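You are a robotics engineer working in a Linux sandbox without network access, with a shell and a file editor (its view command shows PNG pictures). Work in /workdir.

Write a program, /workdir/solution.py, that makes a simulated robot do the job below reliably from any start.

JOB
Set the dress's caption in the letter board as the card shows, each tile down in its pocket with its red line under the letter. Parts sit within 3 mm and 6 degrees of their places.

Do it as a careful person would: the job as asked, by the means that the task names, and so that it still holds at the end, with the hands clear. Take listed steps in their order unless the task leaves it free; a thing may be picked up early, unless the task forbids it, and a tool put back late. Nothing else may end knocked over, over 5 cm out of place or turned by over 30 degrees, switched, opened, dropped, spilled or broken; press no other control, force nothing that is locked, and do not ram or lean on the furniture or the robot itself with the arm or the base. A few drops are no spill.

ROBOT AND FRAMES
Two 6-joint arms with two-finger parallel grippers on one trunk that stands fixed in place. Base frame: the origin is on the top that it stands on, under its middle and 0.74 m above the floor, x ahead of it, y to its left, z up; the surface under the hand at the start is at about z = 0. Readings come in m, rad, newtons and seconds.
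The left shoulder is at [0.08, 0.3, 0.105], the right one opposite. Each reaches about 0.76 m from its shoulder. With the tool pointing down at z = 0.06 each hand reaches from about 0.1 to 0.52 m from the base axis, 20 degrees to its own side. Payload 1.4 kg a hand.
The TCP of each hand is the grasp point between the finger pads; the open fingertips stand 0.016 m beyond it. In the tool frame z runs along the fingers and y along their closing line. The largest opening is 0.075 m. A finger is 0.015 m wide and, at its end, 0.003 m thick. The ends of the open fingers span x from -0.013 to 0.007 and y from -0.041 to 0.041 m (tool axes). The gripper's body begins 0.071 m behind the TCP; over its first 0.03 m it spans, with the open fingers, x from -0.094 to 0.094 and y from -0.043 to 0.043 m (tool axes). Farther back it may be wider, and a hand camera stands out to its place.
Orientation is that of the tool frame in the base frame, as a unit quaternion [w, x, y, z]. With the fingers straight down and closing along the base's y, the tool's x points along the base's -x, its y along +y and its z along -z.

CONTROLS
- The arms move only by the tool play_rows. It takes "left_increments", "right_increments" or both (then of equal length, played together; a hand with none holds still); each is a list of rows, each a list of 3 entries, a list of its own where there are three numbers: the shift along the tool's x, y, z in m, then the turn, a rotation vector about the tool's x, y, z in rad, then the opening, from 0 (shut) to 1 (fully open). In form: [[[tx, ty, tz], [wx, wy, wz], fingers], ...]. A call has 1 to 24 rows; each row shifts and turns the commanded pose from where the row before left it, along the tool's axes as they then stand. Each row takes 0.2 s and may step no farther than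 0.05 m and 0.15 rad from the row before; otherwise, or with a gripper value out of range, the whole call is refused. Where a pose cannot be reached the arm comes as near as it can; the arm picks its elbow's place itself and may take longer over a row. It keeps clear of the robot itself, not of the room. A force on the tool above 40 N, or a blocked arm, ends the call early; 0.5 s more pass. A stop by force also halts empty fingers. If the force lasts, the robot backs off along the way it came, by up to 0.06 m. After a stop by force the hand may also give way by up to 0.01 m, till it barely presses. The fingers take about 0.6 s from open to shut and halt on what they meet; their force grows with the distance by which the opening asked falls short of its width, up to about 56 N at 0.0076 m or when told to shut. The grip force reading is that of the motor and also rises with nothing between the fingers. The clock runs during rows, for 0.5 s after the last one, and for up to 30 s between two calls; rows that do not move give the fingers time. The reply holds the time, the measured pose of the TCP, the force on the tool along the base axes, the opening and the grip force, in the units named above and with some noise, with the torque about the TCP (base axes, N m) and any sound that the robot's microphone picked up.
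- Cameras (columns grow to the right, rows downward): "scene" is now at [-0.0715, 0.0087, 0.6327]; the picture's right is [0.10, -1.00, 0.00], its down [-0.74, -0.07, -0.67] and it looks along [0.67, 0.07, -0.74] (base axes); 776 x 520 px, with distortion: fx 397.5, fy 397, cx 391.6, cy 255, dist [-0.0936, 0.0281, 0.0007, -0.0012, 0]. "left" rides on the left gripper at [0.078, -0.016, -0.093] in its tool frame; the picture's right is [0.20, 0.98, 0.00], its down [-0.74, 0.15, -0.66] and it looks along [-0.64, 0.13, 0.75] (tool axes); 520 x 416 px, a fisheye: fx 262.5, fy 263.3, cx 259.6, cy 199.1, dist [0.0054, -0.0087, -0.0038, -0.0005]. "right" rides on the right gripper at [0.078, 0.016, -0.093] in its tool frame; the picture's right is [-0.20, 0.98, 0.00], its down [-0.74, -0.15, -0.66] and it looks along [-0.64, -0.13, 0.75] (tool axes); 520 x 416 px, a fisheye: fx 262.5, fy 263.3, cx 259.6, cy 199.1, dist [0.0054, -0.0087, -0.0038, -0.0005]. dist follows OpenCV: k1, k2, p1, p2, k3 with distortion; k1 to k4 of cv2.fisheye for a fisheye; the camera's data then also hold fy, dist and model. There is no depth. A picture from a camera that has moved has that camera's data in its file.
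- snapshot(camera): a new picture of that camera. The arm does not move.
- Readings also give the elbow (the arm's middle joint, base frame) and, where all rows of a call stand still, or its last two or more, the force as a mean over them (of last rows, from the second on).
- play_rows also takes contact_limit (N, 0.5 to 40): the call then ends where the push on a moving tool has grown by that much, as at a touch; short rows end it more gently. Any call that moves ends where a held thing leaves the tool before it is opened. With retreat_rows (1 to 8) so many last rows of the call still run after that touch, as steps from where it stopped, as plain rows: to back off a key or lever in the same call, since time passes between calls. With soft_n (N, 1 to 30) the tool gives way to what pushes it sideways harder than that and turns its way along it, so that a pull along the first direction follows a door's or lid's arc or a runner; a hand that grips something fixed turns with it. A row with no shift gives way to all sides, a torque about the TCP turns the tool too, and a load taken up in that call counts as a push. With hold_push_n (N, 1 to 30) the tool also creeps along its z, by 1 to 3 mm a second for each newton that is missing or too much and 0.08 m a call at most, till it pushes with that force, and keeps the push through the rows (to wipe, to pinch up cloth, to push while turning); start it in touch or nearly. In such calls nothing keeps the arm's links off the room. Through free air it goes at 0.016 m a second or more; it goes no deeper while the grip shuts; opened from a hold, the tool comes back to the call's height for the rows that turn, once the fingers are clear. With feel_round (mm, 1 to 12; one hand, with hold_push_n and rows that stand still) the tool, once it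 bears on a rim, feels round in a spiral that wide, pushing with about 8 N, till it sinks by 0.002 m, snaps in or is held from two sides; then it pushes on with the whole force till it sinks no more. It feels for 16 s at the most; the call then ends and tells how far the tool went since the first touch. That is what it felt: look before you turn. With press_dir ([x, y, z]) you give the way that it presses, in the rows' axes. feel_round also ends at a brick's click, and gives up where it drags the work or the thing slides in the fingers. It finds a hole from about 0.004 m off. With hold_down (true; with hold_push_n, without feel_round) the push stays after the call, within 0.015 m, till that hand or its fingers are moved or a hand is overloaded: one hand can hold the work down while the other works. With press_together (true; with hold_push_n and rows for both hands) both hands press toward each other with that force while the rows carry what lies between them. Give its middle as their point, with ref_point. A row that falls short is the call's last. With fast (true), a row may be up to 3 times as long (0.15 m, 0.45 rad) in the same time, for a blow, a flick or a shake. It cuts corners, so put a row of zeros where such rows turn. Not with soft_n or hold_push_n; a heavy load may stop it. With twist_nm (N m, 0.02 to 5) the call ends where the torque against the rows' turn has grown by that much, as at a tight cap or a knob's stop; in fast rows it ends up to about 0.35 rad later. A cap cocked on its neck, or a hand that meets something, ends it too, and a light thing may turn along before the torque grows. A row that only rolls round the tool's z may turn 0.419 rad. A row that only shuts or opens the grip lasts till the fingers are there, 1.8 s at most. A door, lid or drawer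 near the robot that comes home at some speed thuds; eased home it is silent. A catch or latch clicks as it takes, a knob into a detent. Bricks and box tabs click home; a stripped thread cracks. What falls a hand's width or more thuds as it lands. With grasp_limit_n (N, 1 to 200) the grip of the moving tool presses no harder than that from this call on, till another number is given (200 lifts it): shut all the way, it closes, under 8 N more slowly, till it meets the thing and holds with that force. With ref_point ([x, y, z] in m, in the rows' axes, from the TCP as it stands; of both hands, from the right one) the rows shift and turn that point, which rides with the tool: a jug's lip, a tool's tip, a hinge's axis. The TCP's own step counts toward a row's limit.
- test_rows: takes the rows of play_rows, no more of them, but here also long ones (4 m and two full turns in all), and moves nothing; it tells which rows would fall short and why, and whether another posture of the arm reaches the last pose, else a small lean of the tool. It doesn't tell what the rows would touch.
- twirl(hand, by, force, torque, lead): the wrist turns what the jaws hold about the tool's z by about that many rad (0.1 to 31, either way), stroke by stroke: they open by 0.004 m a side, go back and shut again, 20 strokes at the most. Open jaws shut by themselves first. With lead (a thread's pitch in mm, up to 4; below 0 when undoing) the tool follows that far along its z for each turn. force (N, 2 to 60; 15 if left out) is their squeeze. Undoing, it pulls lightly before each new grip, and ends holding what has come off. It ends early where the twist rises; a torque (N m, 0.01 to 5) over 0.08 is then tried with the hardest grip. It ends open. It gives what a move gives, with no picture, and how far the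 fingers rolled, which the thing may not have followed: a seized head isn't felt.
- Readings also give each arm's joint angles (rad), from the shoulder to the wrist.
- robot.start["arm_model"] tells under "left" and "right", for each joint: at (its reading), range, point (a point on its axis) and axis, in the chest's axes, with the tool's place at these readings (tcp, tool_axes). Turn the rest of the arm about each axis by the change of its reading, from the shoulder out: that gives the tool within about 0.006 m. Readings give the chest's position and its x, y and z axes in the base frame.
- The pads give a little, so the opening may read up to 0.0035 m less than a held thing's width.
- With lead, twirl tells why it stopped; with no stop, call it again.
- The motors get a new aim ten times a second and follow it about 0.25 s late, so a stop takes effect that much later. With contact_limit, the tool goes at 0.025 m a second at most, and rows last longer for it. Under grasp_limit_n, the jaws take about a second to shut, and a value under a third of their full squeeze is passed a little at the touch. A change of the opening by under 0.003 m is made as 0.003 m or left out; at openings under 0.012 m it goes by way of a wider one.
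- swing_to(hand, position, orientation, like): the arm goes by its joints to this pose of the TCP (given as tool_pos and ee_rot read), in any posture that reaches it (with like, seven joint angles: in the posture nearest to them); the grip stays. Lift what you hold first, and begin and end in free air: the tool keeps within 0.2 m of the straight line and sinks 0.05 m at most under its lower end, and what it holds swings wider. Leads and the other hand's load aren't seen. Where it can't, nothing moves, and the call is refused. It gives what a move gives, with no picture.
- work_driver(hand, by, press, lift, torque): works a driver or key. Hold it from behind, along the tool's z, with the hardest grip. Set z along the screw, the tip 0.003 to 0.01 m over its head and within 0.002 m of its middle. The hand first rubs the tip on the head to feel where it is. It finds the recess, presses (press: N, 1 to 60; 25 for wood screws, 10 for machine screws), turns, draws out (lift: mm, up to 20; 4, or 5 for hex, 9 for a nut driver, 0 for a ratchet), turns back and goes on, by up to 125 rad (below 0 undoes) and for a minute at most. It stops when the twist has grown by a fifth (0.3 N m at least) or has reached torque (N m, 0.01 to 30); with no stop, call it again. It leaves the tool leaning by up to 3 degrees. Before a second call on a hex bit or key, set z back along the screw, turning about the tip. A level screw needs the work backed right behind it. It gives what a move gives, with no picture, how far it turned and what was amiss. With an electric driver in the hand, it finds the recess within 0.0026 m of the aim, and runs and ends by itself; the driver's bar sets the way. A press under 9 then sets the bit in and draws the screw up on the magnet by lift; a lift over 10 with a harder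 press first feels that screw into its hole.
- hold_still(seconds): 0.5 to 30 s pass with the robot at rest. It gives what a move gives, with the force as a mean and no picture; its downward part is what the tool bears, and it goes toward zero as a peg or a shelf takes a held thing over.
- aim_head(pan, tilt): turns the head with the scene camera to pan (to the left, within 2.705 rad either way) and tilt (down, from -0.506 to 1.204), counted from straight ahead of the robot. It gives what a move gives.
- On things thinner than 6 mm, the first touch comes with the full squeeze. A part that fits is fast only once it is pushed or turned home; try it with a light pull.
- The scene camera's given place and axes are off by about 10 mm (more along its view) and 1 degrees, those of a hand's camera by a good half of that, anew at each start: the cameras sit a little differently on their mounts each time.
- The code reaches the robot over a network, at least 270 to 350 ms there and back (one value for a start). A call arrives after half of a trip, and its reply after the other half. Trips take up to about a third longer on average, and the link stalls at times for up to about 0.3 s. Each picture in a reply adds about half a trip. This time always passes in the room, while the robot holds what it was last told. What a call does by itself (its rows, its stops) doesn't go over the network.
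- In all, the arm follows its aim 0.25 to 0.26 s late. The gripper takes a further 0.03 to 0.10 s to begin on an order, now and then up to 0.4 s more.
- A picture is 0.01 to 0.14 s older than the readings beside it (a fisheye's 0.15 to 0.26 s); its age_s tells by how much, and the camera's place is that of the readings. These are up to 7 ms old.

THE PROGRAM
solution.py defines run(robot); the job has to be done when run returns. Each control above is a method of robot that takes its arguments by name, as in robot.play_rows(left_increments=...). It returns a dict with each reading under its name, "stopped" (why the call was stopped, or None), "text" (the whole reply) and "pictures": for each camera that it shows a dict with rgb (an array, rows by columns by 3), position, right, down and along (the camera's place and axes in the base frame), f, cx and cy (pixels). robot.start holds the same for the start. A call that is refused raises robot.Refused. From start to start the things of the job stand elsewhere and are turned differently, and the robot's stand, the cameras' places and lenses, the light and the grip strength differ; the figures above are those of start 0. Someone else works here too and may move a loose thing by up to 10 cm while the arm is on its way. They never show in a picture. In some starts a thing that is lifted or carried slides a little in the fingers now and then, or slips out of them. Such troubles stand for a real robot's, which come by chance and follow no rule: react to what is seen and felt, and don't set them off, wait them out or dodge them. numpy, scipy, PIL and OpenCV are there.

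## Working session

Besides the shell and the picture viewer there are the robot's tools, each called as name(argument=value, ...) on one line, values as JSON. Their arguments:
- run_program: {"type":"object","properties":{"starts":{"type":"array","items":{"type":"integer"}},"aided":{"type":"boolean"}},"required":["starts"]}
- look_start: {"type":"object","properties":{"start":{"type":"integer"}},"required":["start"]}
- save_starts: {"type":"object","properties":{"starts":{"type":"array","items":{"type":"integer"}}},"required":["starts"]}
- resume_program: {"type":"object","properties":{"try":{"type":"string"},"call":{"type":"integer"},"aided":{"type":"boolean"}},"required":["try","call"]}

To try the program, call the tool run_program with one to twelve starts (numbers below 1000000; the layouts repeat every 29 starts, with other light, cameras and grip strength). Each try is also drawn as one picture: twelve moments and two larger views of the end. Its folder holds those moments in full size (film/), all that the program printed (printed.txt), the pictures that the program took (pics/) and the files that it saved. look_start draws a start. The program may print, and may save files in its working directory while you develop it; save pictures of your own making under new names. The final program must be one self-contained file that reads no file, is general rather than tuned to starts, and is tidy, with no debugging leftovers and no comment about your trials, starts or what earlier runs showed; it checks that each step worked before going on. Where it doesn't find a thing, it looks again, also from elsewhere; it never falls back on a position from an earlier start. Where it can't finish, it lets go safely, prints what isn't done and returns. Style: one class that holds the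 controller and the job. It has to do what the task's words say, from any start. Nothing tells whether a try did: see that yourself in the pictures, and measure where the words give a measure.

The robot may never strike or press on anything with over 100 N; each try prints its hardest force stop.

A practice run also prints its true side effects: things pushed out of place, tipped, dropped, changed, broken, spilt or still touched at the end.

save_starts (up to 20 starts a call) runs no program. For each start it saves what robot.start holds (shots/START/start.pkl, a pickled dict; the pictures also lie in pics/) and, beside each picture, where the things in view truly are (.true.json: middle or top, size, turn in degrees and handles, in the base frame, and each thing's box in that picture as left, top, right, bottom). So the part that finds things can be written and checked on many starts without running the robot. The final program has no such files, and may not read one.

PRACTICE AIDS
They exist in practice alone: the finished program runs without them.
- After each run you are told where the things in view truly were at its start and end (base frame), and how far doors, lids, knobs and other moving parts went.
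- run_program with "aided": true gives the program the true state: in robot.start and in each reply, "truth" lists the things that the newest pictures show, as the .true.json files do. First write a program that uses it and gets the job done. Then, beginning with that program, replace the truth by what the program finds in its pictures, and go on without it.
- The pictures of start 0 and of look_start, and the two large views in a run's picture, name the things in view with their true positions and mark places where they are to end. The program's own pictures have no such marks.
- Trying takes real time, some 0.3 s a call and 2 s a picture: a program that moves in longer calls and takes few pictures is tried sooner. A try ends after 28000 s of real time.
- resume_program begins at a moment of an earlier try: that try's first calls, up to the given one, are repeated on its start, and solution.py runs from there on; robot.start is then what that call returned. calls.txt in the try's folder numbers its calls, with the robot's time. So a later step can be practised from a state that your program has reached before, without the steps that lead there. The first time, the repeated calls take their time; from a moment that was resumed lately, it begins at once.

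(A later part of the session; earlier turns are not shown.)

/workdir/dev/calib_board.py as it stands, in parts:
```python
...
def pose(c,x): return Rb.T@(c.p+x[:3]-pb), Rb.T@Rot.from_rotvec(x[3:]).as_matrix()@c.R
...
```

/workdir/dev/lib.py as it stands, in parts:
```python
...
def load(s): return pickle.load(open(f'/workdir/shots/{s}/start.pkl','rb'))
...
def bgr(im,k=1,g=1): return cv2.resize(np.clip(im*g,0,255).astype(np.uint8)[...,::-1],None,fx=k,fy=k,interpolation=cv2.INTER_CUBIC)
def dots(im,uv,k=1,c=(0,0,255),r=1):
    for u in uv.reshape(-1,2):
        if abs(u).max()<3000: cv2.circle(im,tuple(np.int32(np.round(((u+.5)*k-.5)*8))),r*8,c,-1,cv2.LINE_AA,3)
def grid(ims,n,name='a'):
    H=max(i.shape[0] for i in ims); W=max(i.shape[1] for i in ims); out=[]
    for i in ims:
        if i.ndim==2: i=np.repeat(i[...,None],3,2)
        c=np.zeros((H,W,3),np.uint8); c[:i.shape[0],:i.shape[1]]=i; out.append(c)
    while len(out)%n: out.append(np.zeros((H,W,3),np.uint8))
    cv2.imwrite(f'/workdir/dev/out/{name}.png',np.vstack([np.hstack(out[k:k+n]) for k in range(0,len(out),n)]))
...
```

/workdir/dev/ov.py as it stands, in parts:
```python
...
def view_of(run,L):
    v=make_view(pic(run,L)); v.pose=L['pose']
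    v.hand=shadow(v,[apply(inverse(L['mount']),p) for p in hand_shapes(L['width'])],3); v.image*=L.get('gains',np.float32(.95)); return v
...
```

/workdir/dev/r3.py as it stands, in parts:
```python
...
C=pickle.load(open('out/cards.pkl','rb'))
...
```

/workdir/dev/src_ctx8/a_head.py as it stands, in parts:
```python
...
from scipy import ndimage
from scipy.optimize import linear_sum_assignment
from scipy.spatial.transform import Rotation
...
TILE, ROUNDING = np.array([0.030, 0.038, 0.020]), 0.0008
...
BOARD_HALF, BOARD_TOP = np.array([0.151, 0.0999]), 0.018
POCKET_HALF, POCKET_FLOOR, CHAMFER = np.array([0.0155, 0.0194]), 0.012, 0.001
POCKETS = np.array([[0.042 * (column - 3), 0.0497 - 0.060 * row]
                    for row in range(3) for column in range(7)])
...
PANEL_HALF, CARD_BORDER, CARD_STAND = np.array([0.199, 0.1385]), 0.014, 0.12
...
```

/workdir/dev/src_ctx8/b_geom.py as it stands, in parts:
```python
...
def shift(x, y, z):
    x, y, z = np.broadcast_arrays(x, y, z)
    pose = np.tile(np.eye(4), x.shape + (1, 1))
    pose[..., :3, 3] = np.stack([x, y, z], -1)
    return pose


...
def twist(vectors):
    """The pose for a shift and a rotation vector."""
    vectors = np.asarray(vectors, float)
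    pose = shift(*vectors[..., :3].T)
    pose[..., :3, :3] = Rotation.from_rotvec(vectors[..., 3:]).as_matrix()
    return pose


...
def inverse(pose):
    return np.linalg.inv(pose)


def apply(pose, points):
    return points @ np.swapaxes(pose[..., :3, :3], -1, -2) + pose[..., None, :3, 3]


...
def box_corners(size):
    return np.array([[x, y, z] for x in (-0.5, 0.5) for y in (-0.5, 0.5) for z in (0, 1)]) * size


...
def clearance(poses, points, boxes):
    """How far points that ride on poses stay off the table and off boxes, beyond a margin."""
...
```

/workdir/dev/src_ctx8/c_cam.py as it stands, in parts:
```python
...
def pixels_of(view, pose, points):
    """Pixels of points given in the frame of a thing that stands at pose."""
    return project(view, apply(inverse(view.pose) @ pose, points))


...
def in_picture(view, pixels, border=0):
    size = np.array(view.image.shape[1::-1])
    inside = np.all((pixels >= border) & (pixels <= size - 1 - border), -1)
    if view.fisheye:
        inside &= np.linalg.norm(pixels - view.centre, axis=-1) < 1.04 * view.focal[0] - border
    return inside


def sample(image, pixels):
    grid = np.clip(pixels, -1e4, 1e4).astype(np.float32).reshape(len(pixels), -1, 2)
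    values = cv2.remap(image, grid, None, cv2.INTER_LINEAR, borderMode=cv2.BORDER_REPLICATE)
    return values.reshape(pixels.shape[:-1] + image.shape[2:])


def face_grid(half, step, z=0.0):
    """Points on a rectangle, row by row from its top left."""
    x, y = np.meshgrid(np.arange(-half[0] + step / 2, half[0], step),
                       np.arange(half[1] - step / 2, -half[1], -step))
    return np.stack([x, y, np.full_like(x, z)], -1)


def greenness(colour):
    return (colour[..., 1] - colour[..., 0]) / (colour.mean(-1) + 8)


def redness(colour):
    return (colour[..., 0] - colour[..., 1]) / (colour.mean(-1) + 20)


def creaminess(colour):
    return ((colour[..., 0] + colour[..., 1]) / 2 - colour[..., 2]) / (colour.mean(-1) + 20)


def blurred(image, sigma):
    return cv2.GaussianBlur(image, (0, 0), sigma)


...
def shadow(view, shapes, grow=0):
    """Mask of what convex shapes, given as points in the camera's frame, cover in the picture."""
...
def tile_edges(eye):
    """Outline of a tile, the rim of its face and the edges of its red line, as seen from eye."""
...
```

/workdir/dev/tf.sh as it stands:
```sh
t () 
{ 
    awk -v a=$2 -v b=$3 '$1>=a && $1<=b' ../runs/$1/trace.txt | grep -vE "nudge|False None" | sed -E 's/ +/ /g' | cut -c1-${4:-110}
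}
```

View /workdir/runs/040_start203/film.png

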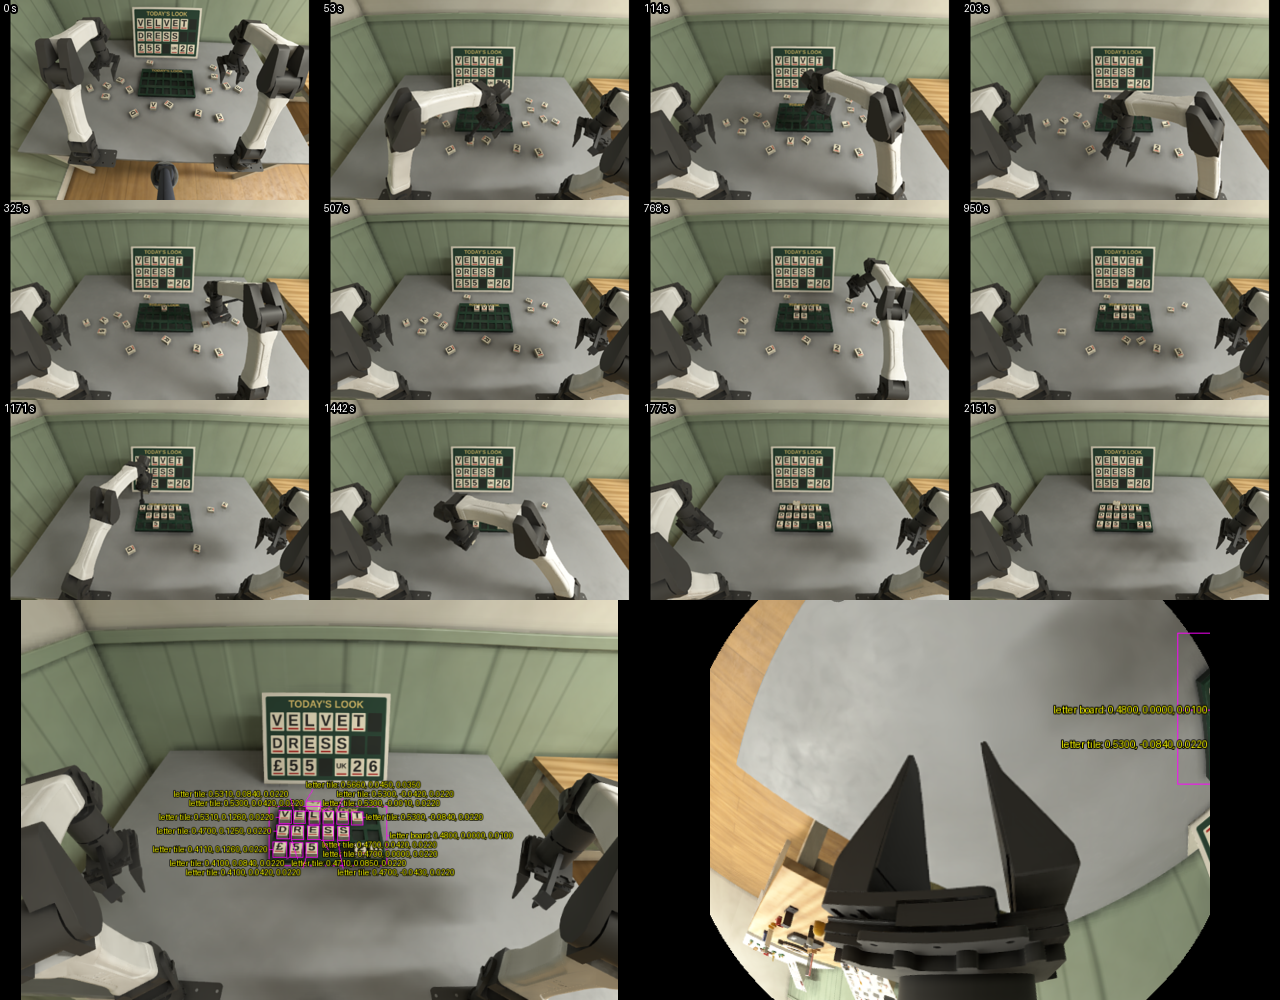

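```bash
cd /workdir/dev; cat ov.py | head -50; cat lib.py | head -40; ls ../runs/040_start203/pics | sed -n '1,4p'; cat src/c_cam.py
```

```text
from lib import *
_IDX={}
def pic(run,L):
    if run not in _IDX: _IDX[run]=[(f,json.load(open(f))) for f in sorted(glob.glob(f'/workdir/runs/{run}/pics/*.json'),key=lambda f:int(os.path.basename(f).split('_')[0]))]
    f,j=min(_IDX[run],key=lambda x:np.abs(np.array(x[1]['position'])-L['told'][:3,3]).sum()+np.abs(np.array(x[1]['along'])-L['told'][:3,2]).sum()+1e-9*abs(int(os.path.basename(x[0]).split('_')[0])-L['call']))
    j=dict(j); j['rgb']=cv2.imread(f[:-4]+'png')[...,::-1]; return j
def view_of(run,L):
    v=make_view(pic(run,L)); v.pose=L['pose']
    v.hand=shadow(v,[apply(inverse(L['mount']),p) for p in hand_shapes(L['width'])],3); v.image*=L.get('gains',np.float32(.95)); return v
if __name__=='__main__':
    run=sys.argv[1]; mode=sys.argv[2]; log=pickle.load(open(f'/workdir/runs/{run}/log.pkl','rb')); ims=[]
    for c in map(int,sys.argv[3:]):
        L=min(log,key=lambda l:abs(l['call']-c)); v=view_of(run,L); k=4 if mode=='z' else 1; im=bgr(v.image,k,.9)
        def draw(P,model,col): dots(im,pixels_of(v,P,model((inverse(P)@v.pose)[:3,3])[:,:3]),k,col,1 if k==1 else 2)
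        if mode!='n':
            draw(L['board'],lambda e:board_edges(e,[p for p in range(21) if p not in L['filled']]),(0,255,255))
            if L['grip'] is not None: draw(L['tool']@L['grip'],tile_edges,(255,0,0))
            for P in L.get('fits',[]): draw(P,tile_edges,(0,0,255))
            for P in L['tiles']: draw(P,tile_edges,(255,0,255))
        if mode=='z':
            im=im[400:900,820:1300]
        cv2.putText(im,str(L['call']),(2,14),0,.5,(0,0,255)); ims.append(im)
    grid(ims,3 if len(ims)!=4 else 2)
import glob,pickle,json,os,sys,time
open('/workdir/dev/out/all.py','w').write(''.join(open(_f).read() for _f in sorted(glob.glob('/workdir/dev/src/[a-y]_*.py'))))
exec(compile(open('/workdir/dev/out/all.py').read(),'/workdir/dev/out/all.py','exec'))
np.set_printoptions(precision=4,suppress=True,linewidth=170)
def load(s): return pickle.load(open(f'/workdir/shots/{s}/start.pkl','rb'))
def truth(s):
    T={}
    for c in ['scene','left','right']:
        for t in json.load(open(f'/workdir/shots/{s}/pics/000_{c}.true.json'))['things']: T[(t['name'],tuple(t['centre']))]=t
    P=lambda t:flat(t['centre'][0],t['centre'][1],np.radians(t['yaw']))
    return [P(t) for t in T.values() if t['name']=='letter board'][0],[P(t) for t in T.values() if t['name']!='letter board']
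def bgr(im,k=1,g=1): return cv2.resize(np.clip(im*g,0,255).astype(np.uint8)[...,::-1],None,fx=k,fy=k,interpolation=cv2.INTER_CUBIC)
def dots(im,uv,k=1,c=(0,0,255),r=1):
    for u in uv.reshape(-1,2):
        if abs(u).max()<3000: cv2.circle(im,tuple(np.int32(np.round(((u+.5)*k-.5)*8))),r*8,c,-1,cv2.LINE_AA,3)
def grid(ims,n,name='a'):
    H=max(i.shape[0] for i in ims); W=max(i.shape[1] for i in ims); out=[]
    for i in ims:
        if i.ndim==2: i=np.repeat(i[...,None],3,2)
        c=np.zeros((H,W,3),np.uint8); c[:i.shape[0],:i.shape[1]]=i; out.append(c)
    while len(out)%n: out.append(np.zeros((H,W,3),np.uint8))
    cv2.imwrite(f'/workdir/dev/out/{name}.png',np.vstack([np.hstack(out[k:k+n]) for k in range(0,len(out),n)]))
def mm(T): 
    v=untwist(T); return np.round(np.r_[v[:3]*1e3,np.degrees(v[3:])],1)
def scatter(x,y,g=None,xr=None,yr=None,title='',size=(420,280)):
    W,H=size; im=np.full((H,W,3),255,np.uint8); x=np.asarray(x,float); y=np.asarray(y,float)
    xr=xr or (x.min(),x.max()); yr=yr or (y.min(),y.max()); g=np.zeros(len(x),int) if g is None else g
    P=lambda a,b:(int((a-xr[0])/(xr[1]-xr[0])*(W-20)+10),int(H-10-(b-yr[0])/(yr[1]-yr[0])*(H-20)))
    cv2.line(im,P(xr[0],0),P(xr[1],0),(180,)*3); cv2.line(im,P(0,yr[0]),P(0,yr[1]),(180,)*3); cv2.rectangle(im,(0,0),(W-1,H-1),0)
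    for a,b,k in zip(x,y,g): cv2.circle(im,P(np.clip(a,*xr),np.clip(b,*yr)),2,[(0,0,255),(0,160,0),(255,0,0),(0,0,0),(200,0,200),(0,160,220)][int(k)%6],-1)
    cv2.putText(im,f'{title} x{np.round(xr,1)} y{np.round(yr,1)}',(4,14),0,.42,0); return im
000_left.json
000_left.png
000_right.json
000_right.png


# ---------------------------------------------------------------- cameras

def make_view(picture):
    axes = np.array([picture["right"], picture["down"], picture["along"]], float).T
    pose = shift(*picture["position"])
    pose[:3, :3] = Rotation.from_matrix(axes).as_matrix()
    return Record(image=picture["rgb"].astype(np.float32), told=pose, pose=pose,
                  focal=np.array([picture["f"], picture["fy"]]),
                  centre=np.array([picture["cx"], picture["cy"]]),
                  dist=np.array(picture["dist"], float), fisheye=picture["model"] == "fisheye")


def project(view, points):
    """Pixels of points given in the camera's frame."""
    x, y, z = np.moveaxis(points, -1, 0)
    if view.fisheye:
        r = np.hypot(x, y) + 1e-12
        angle = np.minimum(np.arctan2(r, z), 1.6)
        gain = angle * np.polyval(np.append(view.dist[::-1], 1), angle ** 2) / r
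        return np.stack([x * gain, y * gain], -1) * view.focal + view.centre
    k1, k2, p1, p2, k3 = view.dist
    x, y = x / np.maximum(z, 1e-3), y / np.maximum(z, 1e-3)
    r2 = x * x + y * y
    gain = np.polyval([k3, k2, k1, 1], np.minimum(r2, 3))
    return np.stack([x * gain + 2 * p1 * x * y + p2 * (r2 + 2 * x * x),
                     y * gain + 2 * p2 * x * y + p1 * (r2 + 2 * y * y)], -1) * view.focal + view.centre


def pixels_of(view, pose, points):
    """Pixels of points given in the frame of a thing that stands at pose."""
    return project(view, apply(inverse(view.pose) @ pose, points))


def rays(view, pixels):
    """Directions, in the camera's frame, in which pixels look."""
    pixels = np.asarray(pixels, float).reshape(-1, 2)
    if view.fisheye:
        m = (pixels - view.centre) / view.focal
        seen = angle = np.hypot(*m.T) + 1e-12
        for _ in range(6):
            angle = seen / np.polyval(np.append(view.dist[::-1], 1), angle ** 2)
        return np.column_stack([m * (np.sin(angle) / seen)[:, None], np.cos(angle)])
    m = cv2.undistortPoints(((pixels - view.centre) / view.focal)[:, None], np.eye(3), view.dist)
    return np.column_stack([m[:, 0], np.ones(len(m))])


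def on_plane(view, pixels, height):
    """Where the rays of pixels meet a level plane."""
    way = rays(view, pixels) @ view.pose[:3, :3].T
    length = (height - view.pose[2, 3]) / np.minimum(way[:, 2], -1e-3)
    return view.pose[:2, 3] + way[:, :2] * length[:, None]


def in_picture(view, pixels, border=0):
    size = np.array(view.image.shape[1::-1])
    inside = np.all((pixels >= border) & (pixels <= size - 1 - border), -1)
    if view.fisheye:
        inside &= np.linalg.norm(pixels - view.centre, axis=-1) < 1.04 * view.focal[0] - border
    return inside


def sample(image, pixels):
    grid = np.clip(pixels, -1e4, 1e4).astype(np.float32).reshape(len(pixels), -1, 2)
    values = cv2.remap(image, grid, None, cv2.INTER_LINEAR, borderMode=cv2.BORDER_REPLICATE)
    return values.reshape(pixels.shape[:-1] + image.shape[2:])


def face_grid(half, step, z=0.0):
    """Points on a rectangle, row by row from its top left."""
    x, y = np.meshgrid(np.arange(-half[0] + step / 2, half[0], step),
                       np.arange(half[1] - step / 2, -half[1], -step))
    return np.stack([x, y, np.full_like(x, z)], -1)


def greenness(colour):
    return (colour[..., 1] - colour[..., 0]) / (colour.mean(-1) + 8)


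def redness(colour):
    return (colour[..., 0] - colour[..., 1]) / (colour.mean(-1) + 20)


def creaminess(colour):
    return ((colour[..., 0] + colour[..., 1]) / 2 - colour[..., 2]) / (colour.mean(-1) + 20)


def blurred(image, sigma):
    return cv2.GaussianBlur(image, (0, 0), sigma)


def white_balance(view):
    """Gains for the colours that make the table come out a middle grey."""
    pixels = pixels_of(view, shift(0.42, 0, 0), face_grid([0.3, 0.45], 0.01).reshape(-1, 3))
    colours = sample(view.image, pixels)[in_picture(view, pixels, 4)]
    colours = colours[colours.mean(-1) > 0.55 * np.percentile(colours.mean(-1), 85)]
    return (140 / np.median(colours, 0)).astype(np.float32)


def shadow(view, shapes, grow=0):
    """Mask of what convex shapes, given as points in the camera's frame, cover in the picture."""
    mask = np.zeros(view.image.shape[:2], np.uint8)
    for points in shapes:
        points = np.concatenate([points, ((points[:, None] + points) / 2).reshape(-1, 3)])
        if points[:, 2].max() > 0.01:
            pixels = np.clip(project(view, points), -2000, 2000).round().astype(np.int32)
            cv2.fillConvexPoly(mask, cv2.convexHull(pixels), 255)
    if grow:
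        mask = cv2.dilate(mask, cv2.getStructuringElement(cv2.MORPH_ELLIPSE, (2 * grow + 1,) * 2))
    return mask


# ---------------------------------------------------------------- fitting models to edges
# A model is an array with a row for each point on an edge: place, direction along the edge,
# direction inward, and the look of the edge.

def rectangle(half, counts, reach=0.75):
    """Points on the sides of a rectangle, with the outward normal at each."""
    points, normals = [], []
    for normal in np.array([(1, 0), (-1, 0), (0, 1), (0, -1)]):
        for along in np.linspace(-reach, reach, counts[abs(normal[0])]):
            points.append((normal + along * normal[::-1]) * half)
            normals.append(normal)
    return np.array(points, float), np.array(normals, float)


def level_edges(points, z, inward, look):
    zero = np.zeros(len(points))
    return np.column_stack([points, zero + z, inward[:, ::-1], zero, inward, zero, zero + look])


def board_edges(eye, empty):
    """Outline of the board, and of the floors of its empty pockets, as seen from eye."""
    above = eye[2] - BOARD_TOP
    points, normals = rectangle(BOARD_HALF, (48, 32), 0.96)
    outside = ((eye[:2] - points) * normals).sum(1) > 0
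    outline = level_edges(points, np.where(outside, CHAMFER, BOARD_TOP - CHAMFER), -normals, DARKER)
    points, normals = rectangle(POCKET_HALF, (5, 6))
    centres = np.repeat(POCKETS[empty], len(points), 0)
    points, normals = centres + np.tile(points, (len(empty), 1)), np.tile(normals, (len(empty), 1))
    beyond = ((eye[:2] - points) * normals).sum(1)
    z = np.where(beyond < 0, POCKET_FLOOR, np.where(beyond > above, BOARD_TOP, BOARD_TOP - CHAMFER))
    points = points + normals * CHAMFER * (beyond > above)[:, None]
    at_rim = points + (eye[:2] - points) * ((BOARD_TOP - z) / np.maximum(eye[2] - z, 1e-3))[:, None]
    seen = np.all(np.abs(at_rim - centres) < POCKET_HALF + 1.01 * CHAMFER, 1)
    return np.concatenate([outline, level_edges(points, z, normals, GREENER)[seen]])


def tile_edges(eye):
    """Outline of a tile, the rim of its face and the edges of its red line, as seen from eye."""
    edges = []
    for first, second in combinations(np.concatenate([np.eye(3), -np.eye(3)]), 2):
        along, out = np.cross(first, second), first + second
        middle = out * TILE / 2 + [0, 0, TILE[2] / 2]
        way = (eye - middle) / np.linalg.norm(eye - middle)
        least, most = sorted([way @ first, way @ second])
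        if along.any() and (least < 0 < most or least > 0.15 and out[2] > 0):
            normal = out if least > 0 else np.cross(along, way) * (np.cross(along, way) @ out)
            normal = normal / np.linalg.norm(normal)
            length = np.abs(along) @ TILE
            for step in length * np.linspace(-0.38, 0.38, round(length / 0.004)):
                edges.append([*middle + ROUNDING * (normal - out) + step * along, *along,
                              *-(normal * [1, 1, least < 0]), DIFFERENT if least > 0 else CREAMIER])
    if shows_face(eye):
        bar, out = rectangle(BAR_HALF, (6, 3))
        edges += list(level_edges(bar + [0, BAR_Y], TILE[2], -out, DARKER))
    return np.array(edges)


def shows_face(eye):
    return eye[2] - TILE[2] > 0.17 * np.linalg.norm(eye)


def find_edges(view, relative, edges, radius, hidden):
    """Search across each edge of a model: where it shows, the normal there, and what was in sight."""
    pixels = project(view, apply(relative, edges[:, :3]))
    along, inward = (project(view, apply(relative, edges[:, :3] + 1e-4 * edges[:, k:k + 3])) - pixels
                     for k in (3, 6))
    along /= np.linalg.norm(along, axis=1, keepdims=True) + 1e-12
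    normal = along[:, ::-1] * [-1, 1]
    normal *= np.sign((normal * inward).sum(1))[:, None]
    steps = np.arange(-radius - 3, radius + 3.1, 0.5)
    lines = pixels[:, None] + steps[:, None] * normal[:, None]
    colour = np.mean([sample(view.image, lines + k * along[:, None]) for k in (-1, 0, 1)], 0)
    level, look, rows = colour[..., 1:].mean(-1), edges[:, 9:], np.arange(len(edges))

    def slope(values, sigma):
        return 2 * ndimage.gaussian_filter1d(values, sigma, axis=1, order=1)

    def peaks(values):
        return (values >= np.roll(values, 1, 1)) & (values >= np.roll(values, -1, 1))

    light = slope(level, 1.5) / (ndimage.maximum_filter1d(level, 9, axis=1) + 20)
    response = np.select(
        [look == GREENER, look == DARKER, look == CREAMIER],
        [0.7 * slope(greenness(colour), 2), -light, np.abs(light) + 2 * slope(creaminess(colour), 2)], np.abs(light))
    strength = np.sqrt(np.maximum(response, 0)) * peaks(response) * (np.abs(steps) <= radius)
    best = np.argmax(strength / (1 + (steps / radius) ** 2), 1)
    found = strength[rows, best] > 0.14

    # Ratios pick an edge out but shift it toward the dark side, so the plain colours place it.
    change = slope(colour, 1.5)
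    response = np.where(look == GREENER, response, (change * change[rows, best, None]).sum(-1))
    best = np.argmax(response * (np.abs(steps - steps[best, None]) < 1.6), 1).clip(1, len(steps) - 2)
    before, top, after = (response[rows, best + k] for k in (-1, 0, 1))
    offset = steps[best] + np.clip(0.25 * (before - after) / (before - 2 * top + after - 1e-9), -0.5, 0.5)
    visible = in_picture(view, pixels, 4)
    if hidden is not None:
        visible &= sample(hidden, pixels) == 0
    return pixels + offset[:, None] * normal, normal, found & visible & peaks(response)[rows, best], visible


def fit_model(view, pose, model, sigma, radii, hidden=None, pivot=(0, 0, 0), start=None):
    """Refine the pose of a thing by its edges; sigma tells how far it may move about the pivot."""
    guess = inverse(view.pose) @ pose @ shift(*pivot)
    weight = 1 / np.asarray(sigma, float) ** 2
    relative = inverse(view.pose) @ (pose if start is None else start)
    for radius in radii:
        edges = model(inverse(relative)[:3, 3])
        pixels, normal, found, visible = find_edges(view, relative, edges, radius, hidden)
        if found.sum() < 8:
            return Record(pose=pose, share=0.0, count=0)
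        points, pixels, normal = edges[found, :3], pixels[found], normal[found]
        for _ in range(4):
            seen = project(view, apply(relative, points))
            miss = ((seen - pixels) * normal).sum(1)
            rate = np.stack([((project(view, apply(relative, points + step)) - seen) * normal).sum(1)
                             for step in 1e-5 * np.eye(3)], 1) / 1e-5
            rate = np.hstack([rate, np.cross(points - pivot, rate)])
            trust = 1 / (1 + (miss / (0.3 * radius)) ** 2) ** 2
            strayed = untwist(inverse(guess) @ relative @ shift(*pivot))
            information = rate.T @ (rate * trust[:, None])
            step = np.linalg.solve(information + np.diag(weight), -rate.T @ (trust * miss) - weight * strayed)
            relative = relative @ shift(*pivot) @ twist(step) @ inverse(shift(*pivot))
    count = np.count_nonzero(np.abs(miss) < 1.0)
    return Record(pose=view.pose @ relative, share=count / visible.sum(), count=count, information=information)


def search_model(view, pose, model, sigma, tries, hidden=None, pivot=(0, 0, 0), enough=0.8):
    """Fit a model from several guesses about pose, and keep the best fit that stays near it."""
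    steps = np.random.default_rng(0).normal(0, sigma, (tries, 6))
    steps[0] = 0
    anchor, best = pose @ shift(*pivot), Record(pose=pose, share=0.0, count=0)
    for step in steps:
        guess = anchor @ twist(step) @ inverse(shift(*pivot))
        fit = fit_model(view, guess, model, sigma, (12, 12, 8, 5, 3, 2), hidden, pivot)
        fit.offset = untwist(inverse(anchor) @ fit.pose @ shift(*pivot))
        if fit.count > best.count and np.all(np.abs(fit.offset) < 5 * np.asarray(sigma)):
            best = fit
        if best.share > enough:
            break
    return best


def finger_edges(width):
    """Outline of the two fingers as the hand's camera sees them, in the tool frame."""
    edges = []
    for mirror in ([1, 1, 1], [1, -1, 1]):
        corners = (FINGER_OUTLINE + [0, width / 2, 0]) * mirror
        middle = np.array([-0.005, width / 2 + 0.004, -0.03]) * mirror
        for a, b, count in zip(corners, corners[1:], (8, 10, 1, 3, 14)):
            for point in np.linspace(a, b, count + 2)[1:-1]:
                edges.append([*point, *(b - a), *(middle - point), DARKER])
    edges = np.array(edges)
    edges[:, 3:9] *= 30
    return edges


def hand_shapes(width):
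    """Convex shapes that cover the fingers and the palm, in the tool frame."""
    finger = np.array([[x, width / 2 + y, z] for z, back, front, thick in
                       [(0.016, -0.007, 0.007, 0.003), (-0.06, -0.065, 0.015, 0.022)]
                       for x in (back, front) for y in (0, thick)])
    return [finger, finger * [1, -1, 1], box_corners([0.11, 0.14, -0.035]) + [-0.039, 0, -0.058]]
```

```bash
cd /workdir/dev; cat > r25.py <<'EOF'
from ov import *
run='040_start203'; log=pickle.load(open(f'/workdir/runs/{run}/log.pkl','rb'))
c=np.array([[.566,.045,.035]]); C=[]
for L in log:
    if L['call']<528: continue
    d=np.linalg.norm(L['pose'][:3,3]-c[0])
    if d>.3: continue
    v=view_of(run,L); p=pixels_of(v,np.eye(4),c)
    if in_picture(v,p,30)[0] and not sample(v.hand,p[None])[0,0]: C.append((d,L['call'],v,p[0]))
C.sort(key=lambda x:x[0]); print([(round(d,2),k) for d,k,_,_ in C]); ims=[]
for d,k,v,p in C[:24:3]:
    im=cv2.getRectSubPix(v.image,(100,80),tuple(map(float,p))); im=bgr(im,3,.9); cv2.putText(im,str(k),(2,14),0,.5,(0,0,255)); ims.append(im)
grid(ims,4)
EOF
python r25.py; . ./tf.sh; t 040_start203 508 531 120
```

```text
[(np.float64(0.15), 531), (np.float64(0.15), 529), (np.float64(0.22), 852), (np.float64(0.22), 835), (np.float64(0.23), 534), (np.float64(0.24), 883), (np.float64(0.28), 714), (np.float64(0.28), 711), (np.float64(0.28), 709), (np.float64(0.28), 764), (np.float64(0.29), 705), (np.float64(0.29), 723)]
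 508 look r board True 0.89 106 [-0.0 0.1 0.4 -0.3 0.2 0.1]
 508 tile clear 0.95 57 [0.0 0.2 0.3 0.6 1.8 0.0]
 508 offset [0.0 0.2 0.9 0.6 1.8 0.0]
 508 CHECK 16 ok
 508 INSERT 16 True
 508 PICK U [648.1 105.8 1.0] left q0 tilt35 inc0 w38 -> 18 cost 1.4
 517 look l board False None 
 519 look l board False None 
 519 tile clear 0.91 90 [ 0.1 1.5 -0.1 -0.0 -0.0 0.2]
 521 look l board False None 
 521 tile found 0.65 33 [-1.5 -0.2 0.4 -0.7 -0.4 3.7]
 523 look l board False None 
 523 tile found 0.56 22 [-0.7 -1.6 -0.1 -0.0 -0.0 0.1]
 526 look l board False None 
 526 tile found 0.70 72 [ 1.9 -0.3 -0.4 -0.1 0.6 0.1]
 526 picked True 0.0374 [ 1.6 -0.3 0.9 -0.1 0.5 0.1]
 527 STOPPED stopped in row 12 (left hand): the held thing left the tool; the commanded pose is now the measured one
 528 MISHAP
 528 TRAVEL FAILED left [412.0 -25.3 71.6] [ 54.6 131.7 -39.7 -25.2 4.6 -38.1]
 529 look l board True 0.52 68 [-0.2 0.8 1.5 -0.4 -0.2 -0.1]
 529 tile NOTFOUND 0.04 4 [-0.2 -0.0 -1.0 -0.0 -0.2 -0.0]
 530 LOSE U [554.1 32.4 44.4]
 531 look l board True 0.51 70 [-0.1 0.3 0.9 -0.3 0.0 -0.1]
 531 DROPPED
 531 INSERT 18 False
```

View /workdir/dev/out/a.png

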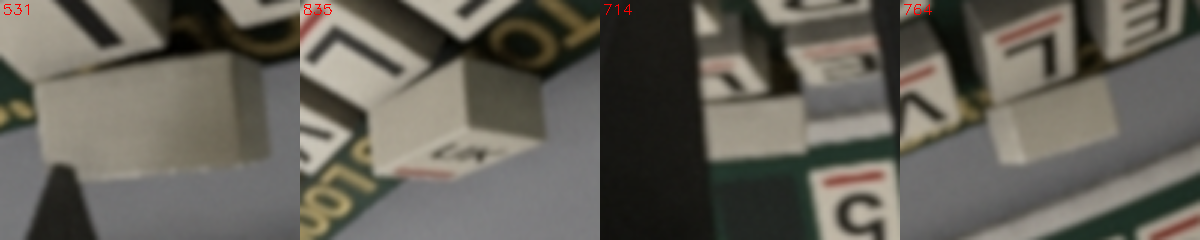

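```bash
cd /workdir/dev; cat x_drop.py; cat > r26.py <<'EOF'
from ov import *
ims=[]
for run,c in [('040_start203',835),('040_start203',534),('040_start209',90),('040_start214',100),('040_start216',95),('040_start219',400)]:
    log=pickle.load(open(f'/workdir/runs/{run}/log.pkl','rb')); L=min(log,key=lambda l:abs(l['call']-c)); v=view_of(run,L)
    im=blurred(v.image,1); cr=creaminess(im)
    a=bgr(v.image,1,.9); b=cv2.applyColorMap(np.uint8(np.clip((cr+.05)/.25,0,1)*255),cv2.COLORMAP_JET)
    ims+=[cv2.resize(x,None,fx=.62,fy=.62,interpolation=cv2.INTER_AREA) for x in (a,b)]
grid(ims,4)
EOF
python r26.py
```

```text
# ======== practice-only: let the carried tile fall now and then, to try the recovery
import sys as _sys
_RND=np.random.default_rng(); _CARRIES=[0]; _DROPS=(3,7,11,15,19); _play=Typesetter.play
def _dplay(s,arm,way,*a,**k):
    if arm.tile and _sys._getframe(1).f_code.co_name=='travel':
        _CARRIES[0]+=1
        if _CARRIES[0] in _DROPS:
            P=s.tool(arm,np.array(way))@arm.grip; over=np.flatnonzero(distance_to((s.board(),[*2*BOARD_HALF+.02,1]),P[:,:3,3])<0)
            n=int(_RND.choice(over)) if len(over) and _RND.random()<.8 else int(_RND.integers(len(way)))
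            if n>1: _play(s,arm,way[:n-1],*a,**k)
            arm.opening=arm.width+.012; _play(s,arm,list(way[max(n-1,0):n+1])+[way[n]],*a,**k); s.set_fingers(arm,0)
            _p('SLIP',_nm(arm.tile),_f(P[n,:3,3]),'board',_f((inverse(s.board())@P[n])[:2,3])); _c('slip'); return False
    return _play(s,arm,way,*a,**k)
Typesetter.play=_dplay
```

View /workdir/dev/out/a.png

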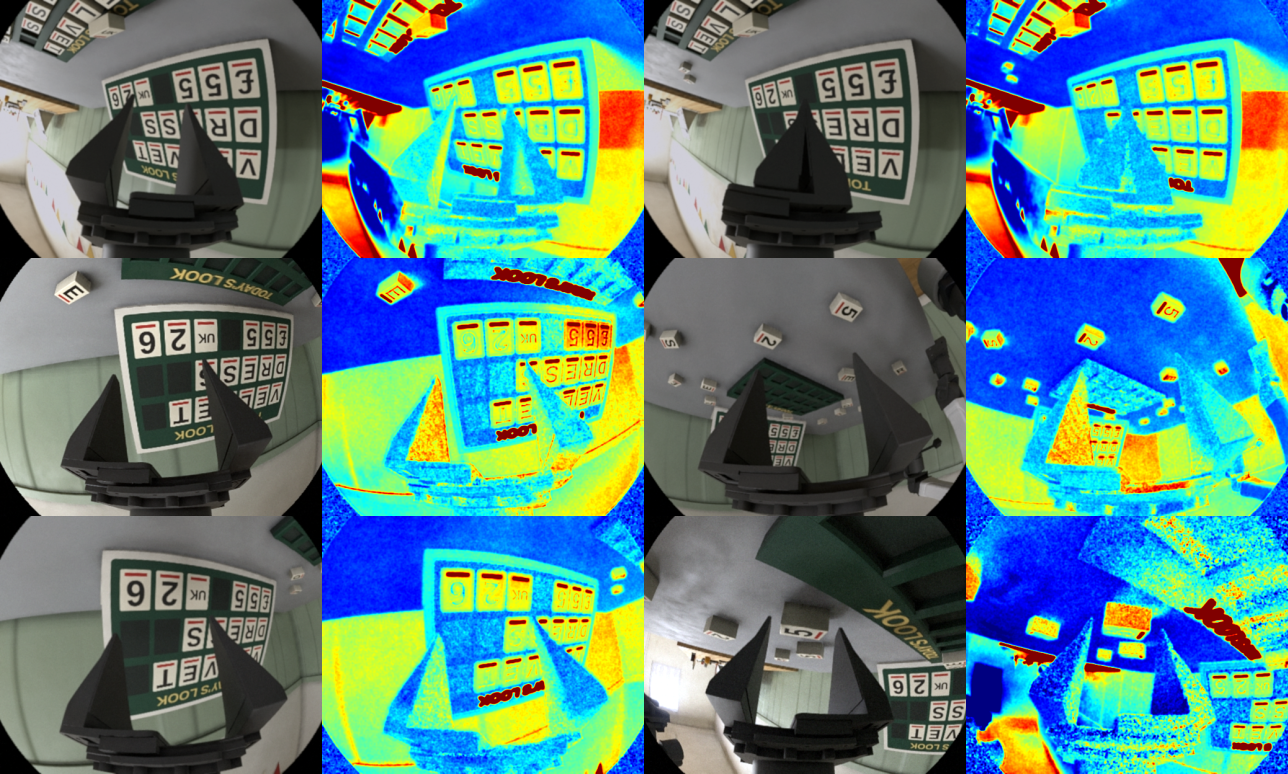

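```bash
cd /workdir/dev; cat >> src/d_find.py <<'EOF'


def tile_coloured(view):
    """Mask of what has the colour of a tile, with the print filled in."""
    image = blurred(view.image, 1)
    cream, level = creaminess(image), image.mean(-1)
    mask = (cream > 0.055) & (cream < 0.26) & (greenness(image) < 0.03) & (level > 45)
    mask = cv2.morphologyEx(mask.astype(np.uint8), cv2.MORPH_OPEN, np.ones((3, 3)))
    inked = (level < 45) & (greenness(image) < 0.08) | (redness(image) > 0.16) & (cream > 0.1)
    return mask | cv2.morphologyEx(mask, cv2.MORPH_CLOSE, np.ones((13, 13))) & inked


def fit_outlines(views, point, boxes):
    """Pose of a tile near a point, however it lies, by its outlines in pictures; and the share that they bear out."""
    ways, weights = [], []
    for view in views:
        facing = Rotation.align_vectors(point - view.pose[:3, 3], [0, 0, 1])[0]
        targets = point + facing.apply(face_grid([0.042, 0.042], 0.0028).reshape(-1, 3))
        pixels = pixels_of(view, np.eye(4), targets)
        known = in_picture(view, pixels) & (sample(view.explained, pixels) == 0)
        ways.append(targets[known] - view.pose[:3, 3])
        weights.append(np.where(sample(tile_coloured(view), pixels)[known] > 0, 1.0, -1.0))
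    surface = np.array(list(product((-0.5, 0, 0.5), (-0.5, 0, 0.5), (0, 0.5, 1)))) * TILE

    def poses(steps):
        return shift(*point) @ twist(steps) @ shift(0, 0, -TILE[2] / 2)

    def covered(steps, grow=0.0):
        back, hits = inverse(shift(*point) @ twist(steps)), []
        for view, way in zip(views, ways):
            eye = apply(back, view.pose[None, :3, 3])
            rate = 1 / (way @ np.swapaxes(back[:, :3, :3], 1, 2))
            middle, half = -eye * rate, (TILE / 2 + grow) * np.abs(rate)
            hits.append((middle - half).max(-1) < (middle + half).min(-1))
        return np.concatenate(hits, 1)

    def cost(steps):
        loose = np.abs(clearance(poses(steps.T), surface, boxes))
        return 3000 * len(views) * np.maximum(loose - 0.002, 0) - covered(steps.T) @ weights

    weights = np.concatenate(weights)
    step = differential_evolution(cost, [(-0.018, 0.018)] * 3 + [(-1.7, 1.7)] * 3, popsize=20, maxiter=70, seed=0,
                                  polish=False, vectorized=True, updating="deferred").x[None]
    inside, about = covered(step)[0], covered(step, 0.005)[0]
    return poses(step)[0], np.sum(inside & (weights > 0)) / max(np.sum(inside | about & (weights > 0)), 100)
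EOF
sed -i 's/^from scipy.optimize import linear_sum_assignment/from scipy.optimize import differential_evolution, linear_sum_assignment/' src/a_head.py
cat > r27.py <<'EOF'
from ov import *
run='040_start203'; log=pickle.load(open(f'/workdir/runs/{run}/log.pkl','rb'))
def full(L):
    v=view_of(run,L); seats=[L['board']@shift(*POCKETS[p],POCKET_FLOOR) for p in L['filled']]
    card=box_corners([*2*(PANEL_HALF+CARD_BORDER),0])
    v.explained=v.hand|shadow(v,[apply(inverse(v.pose)@L['card'],card)],2)|shadow(v,[apply(inverse(v.pose)@P,box_corners(TILE)) for P in seats+L['tiles']],2)
    v.boxes=[(P,TILE) for P in seats+L['tiles']]+[(L['board'],[*2*BOARD_HALF,BOARD_TOP])]; return v
V=[full([l for l in log if l['call']==c][0]) for c in (531,835,714,764)]
c=np.array([.566,.045,.035]); ims=[]
for k in range(3):
    t=time.time(); P,sh=fit_outlines(V,c+np.random.normal(0,.006,3),V[0].boxes); print(time.time()-t,sh,(P@shift(0,0,.01))[:3,3],P[:3,:3].T.round(2).tolist())
for v in V:
    p=pixels_of(v,np.eye(4),c[None])[0]; im=bgr(v.image,3,.9); m=tile_coloured(v)*200; m=np.where(v.explained>0,80,m).astype(np.uint8); m=cv2.resize(m,None,fx=3,fy=3,interpolation=0)
    dots(im,pixels_of(v,P,tile_edges((inverse(P)@v.pose)[:3,3])[:,:3]),3,(255,0,0),1)
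    ims.append(np.vstack([cv2.getRectSubPix(x,(300,240),tuple(map(float,p*3))) for x in (im,np.repeat(m[...,None],3,2))]))
grid(ims,4)
EOF
python r27.py
```

```text
0.9606301784515381 0.9444444444444444 [0.5667 0.0465 0.0358] [[0.86, -0.25, -0.45], [0.22, 0.97, -0.12], [0.47, 0.0, 0.89]]
0.9671571254730225 0.9371859296482412 [0.5667 0.0459 0.0355] [[0.84, -0.26, -0.47], [0.25, 0.96, -0.08], [0.48, -0.05, 0.88]]
0.9399535655975342 0.924433249370277 [0.5683 0.0459 0.0346] [[0.84, -0.16, -0.52], [0.16, 0.99, -0.05], [0.53, -0.04, 0.85]]
```

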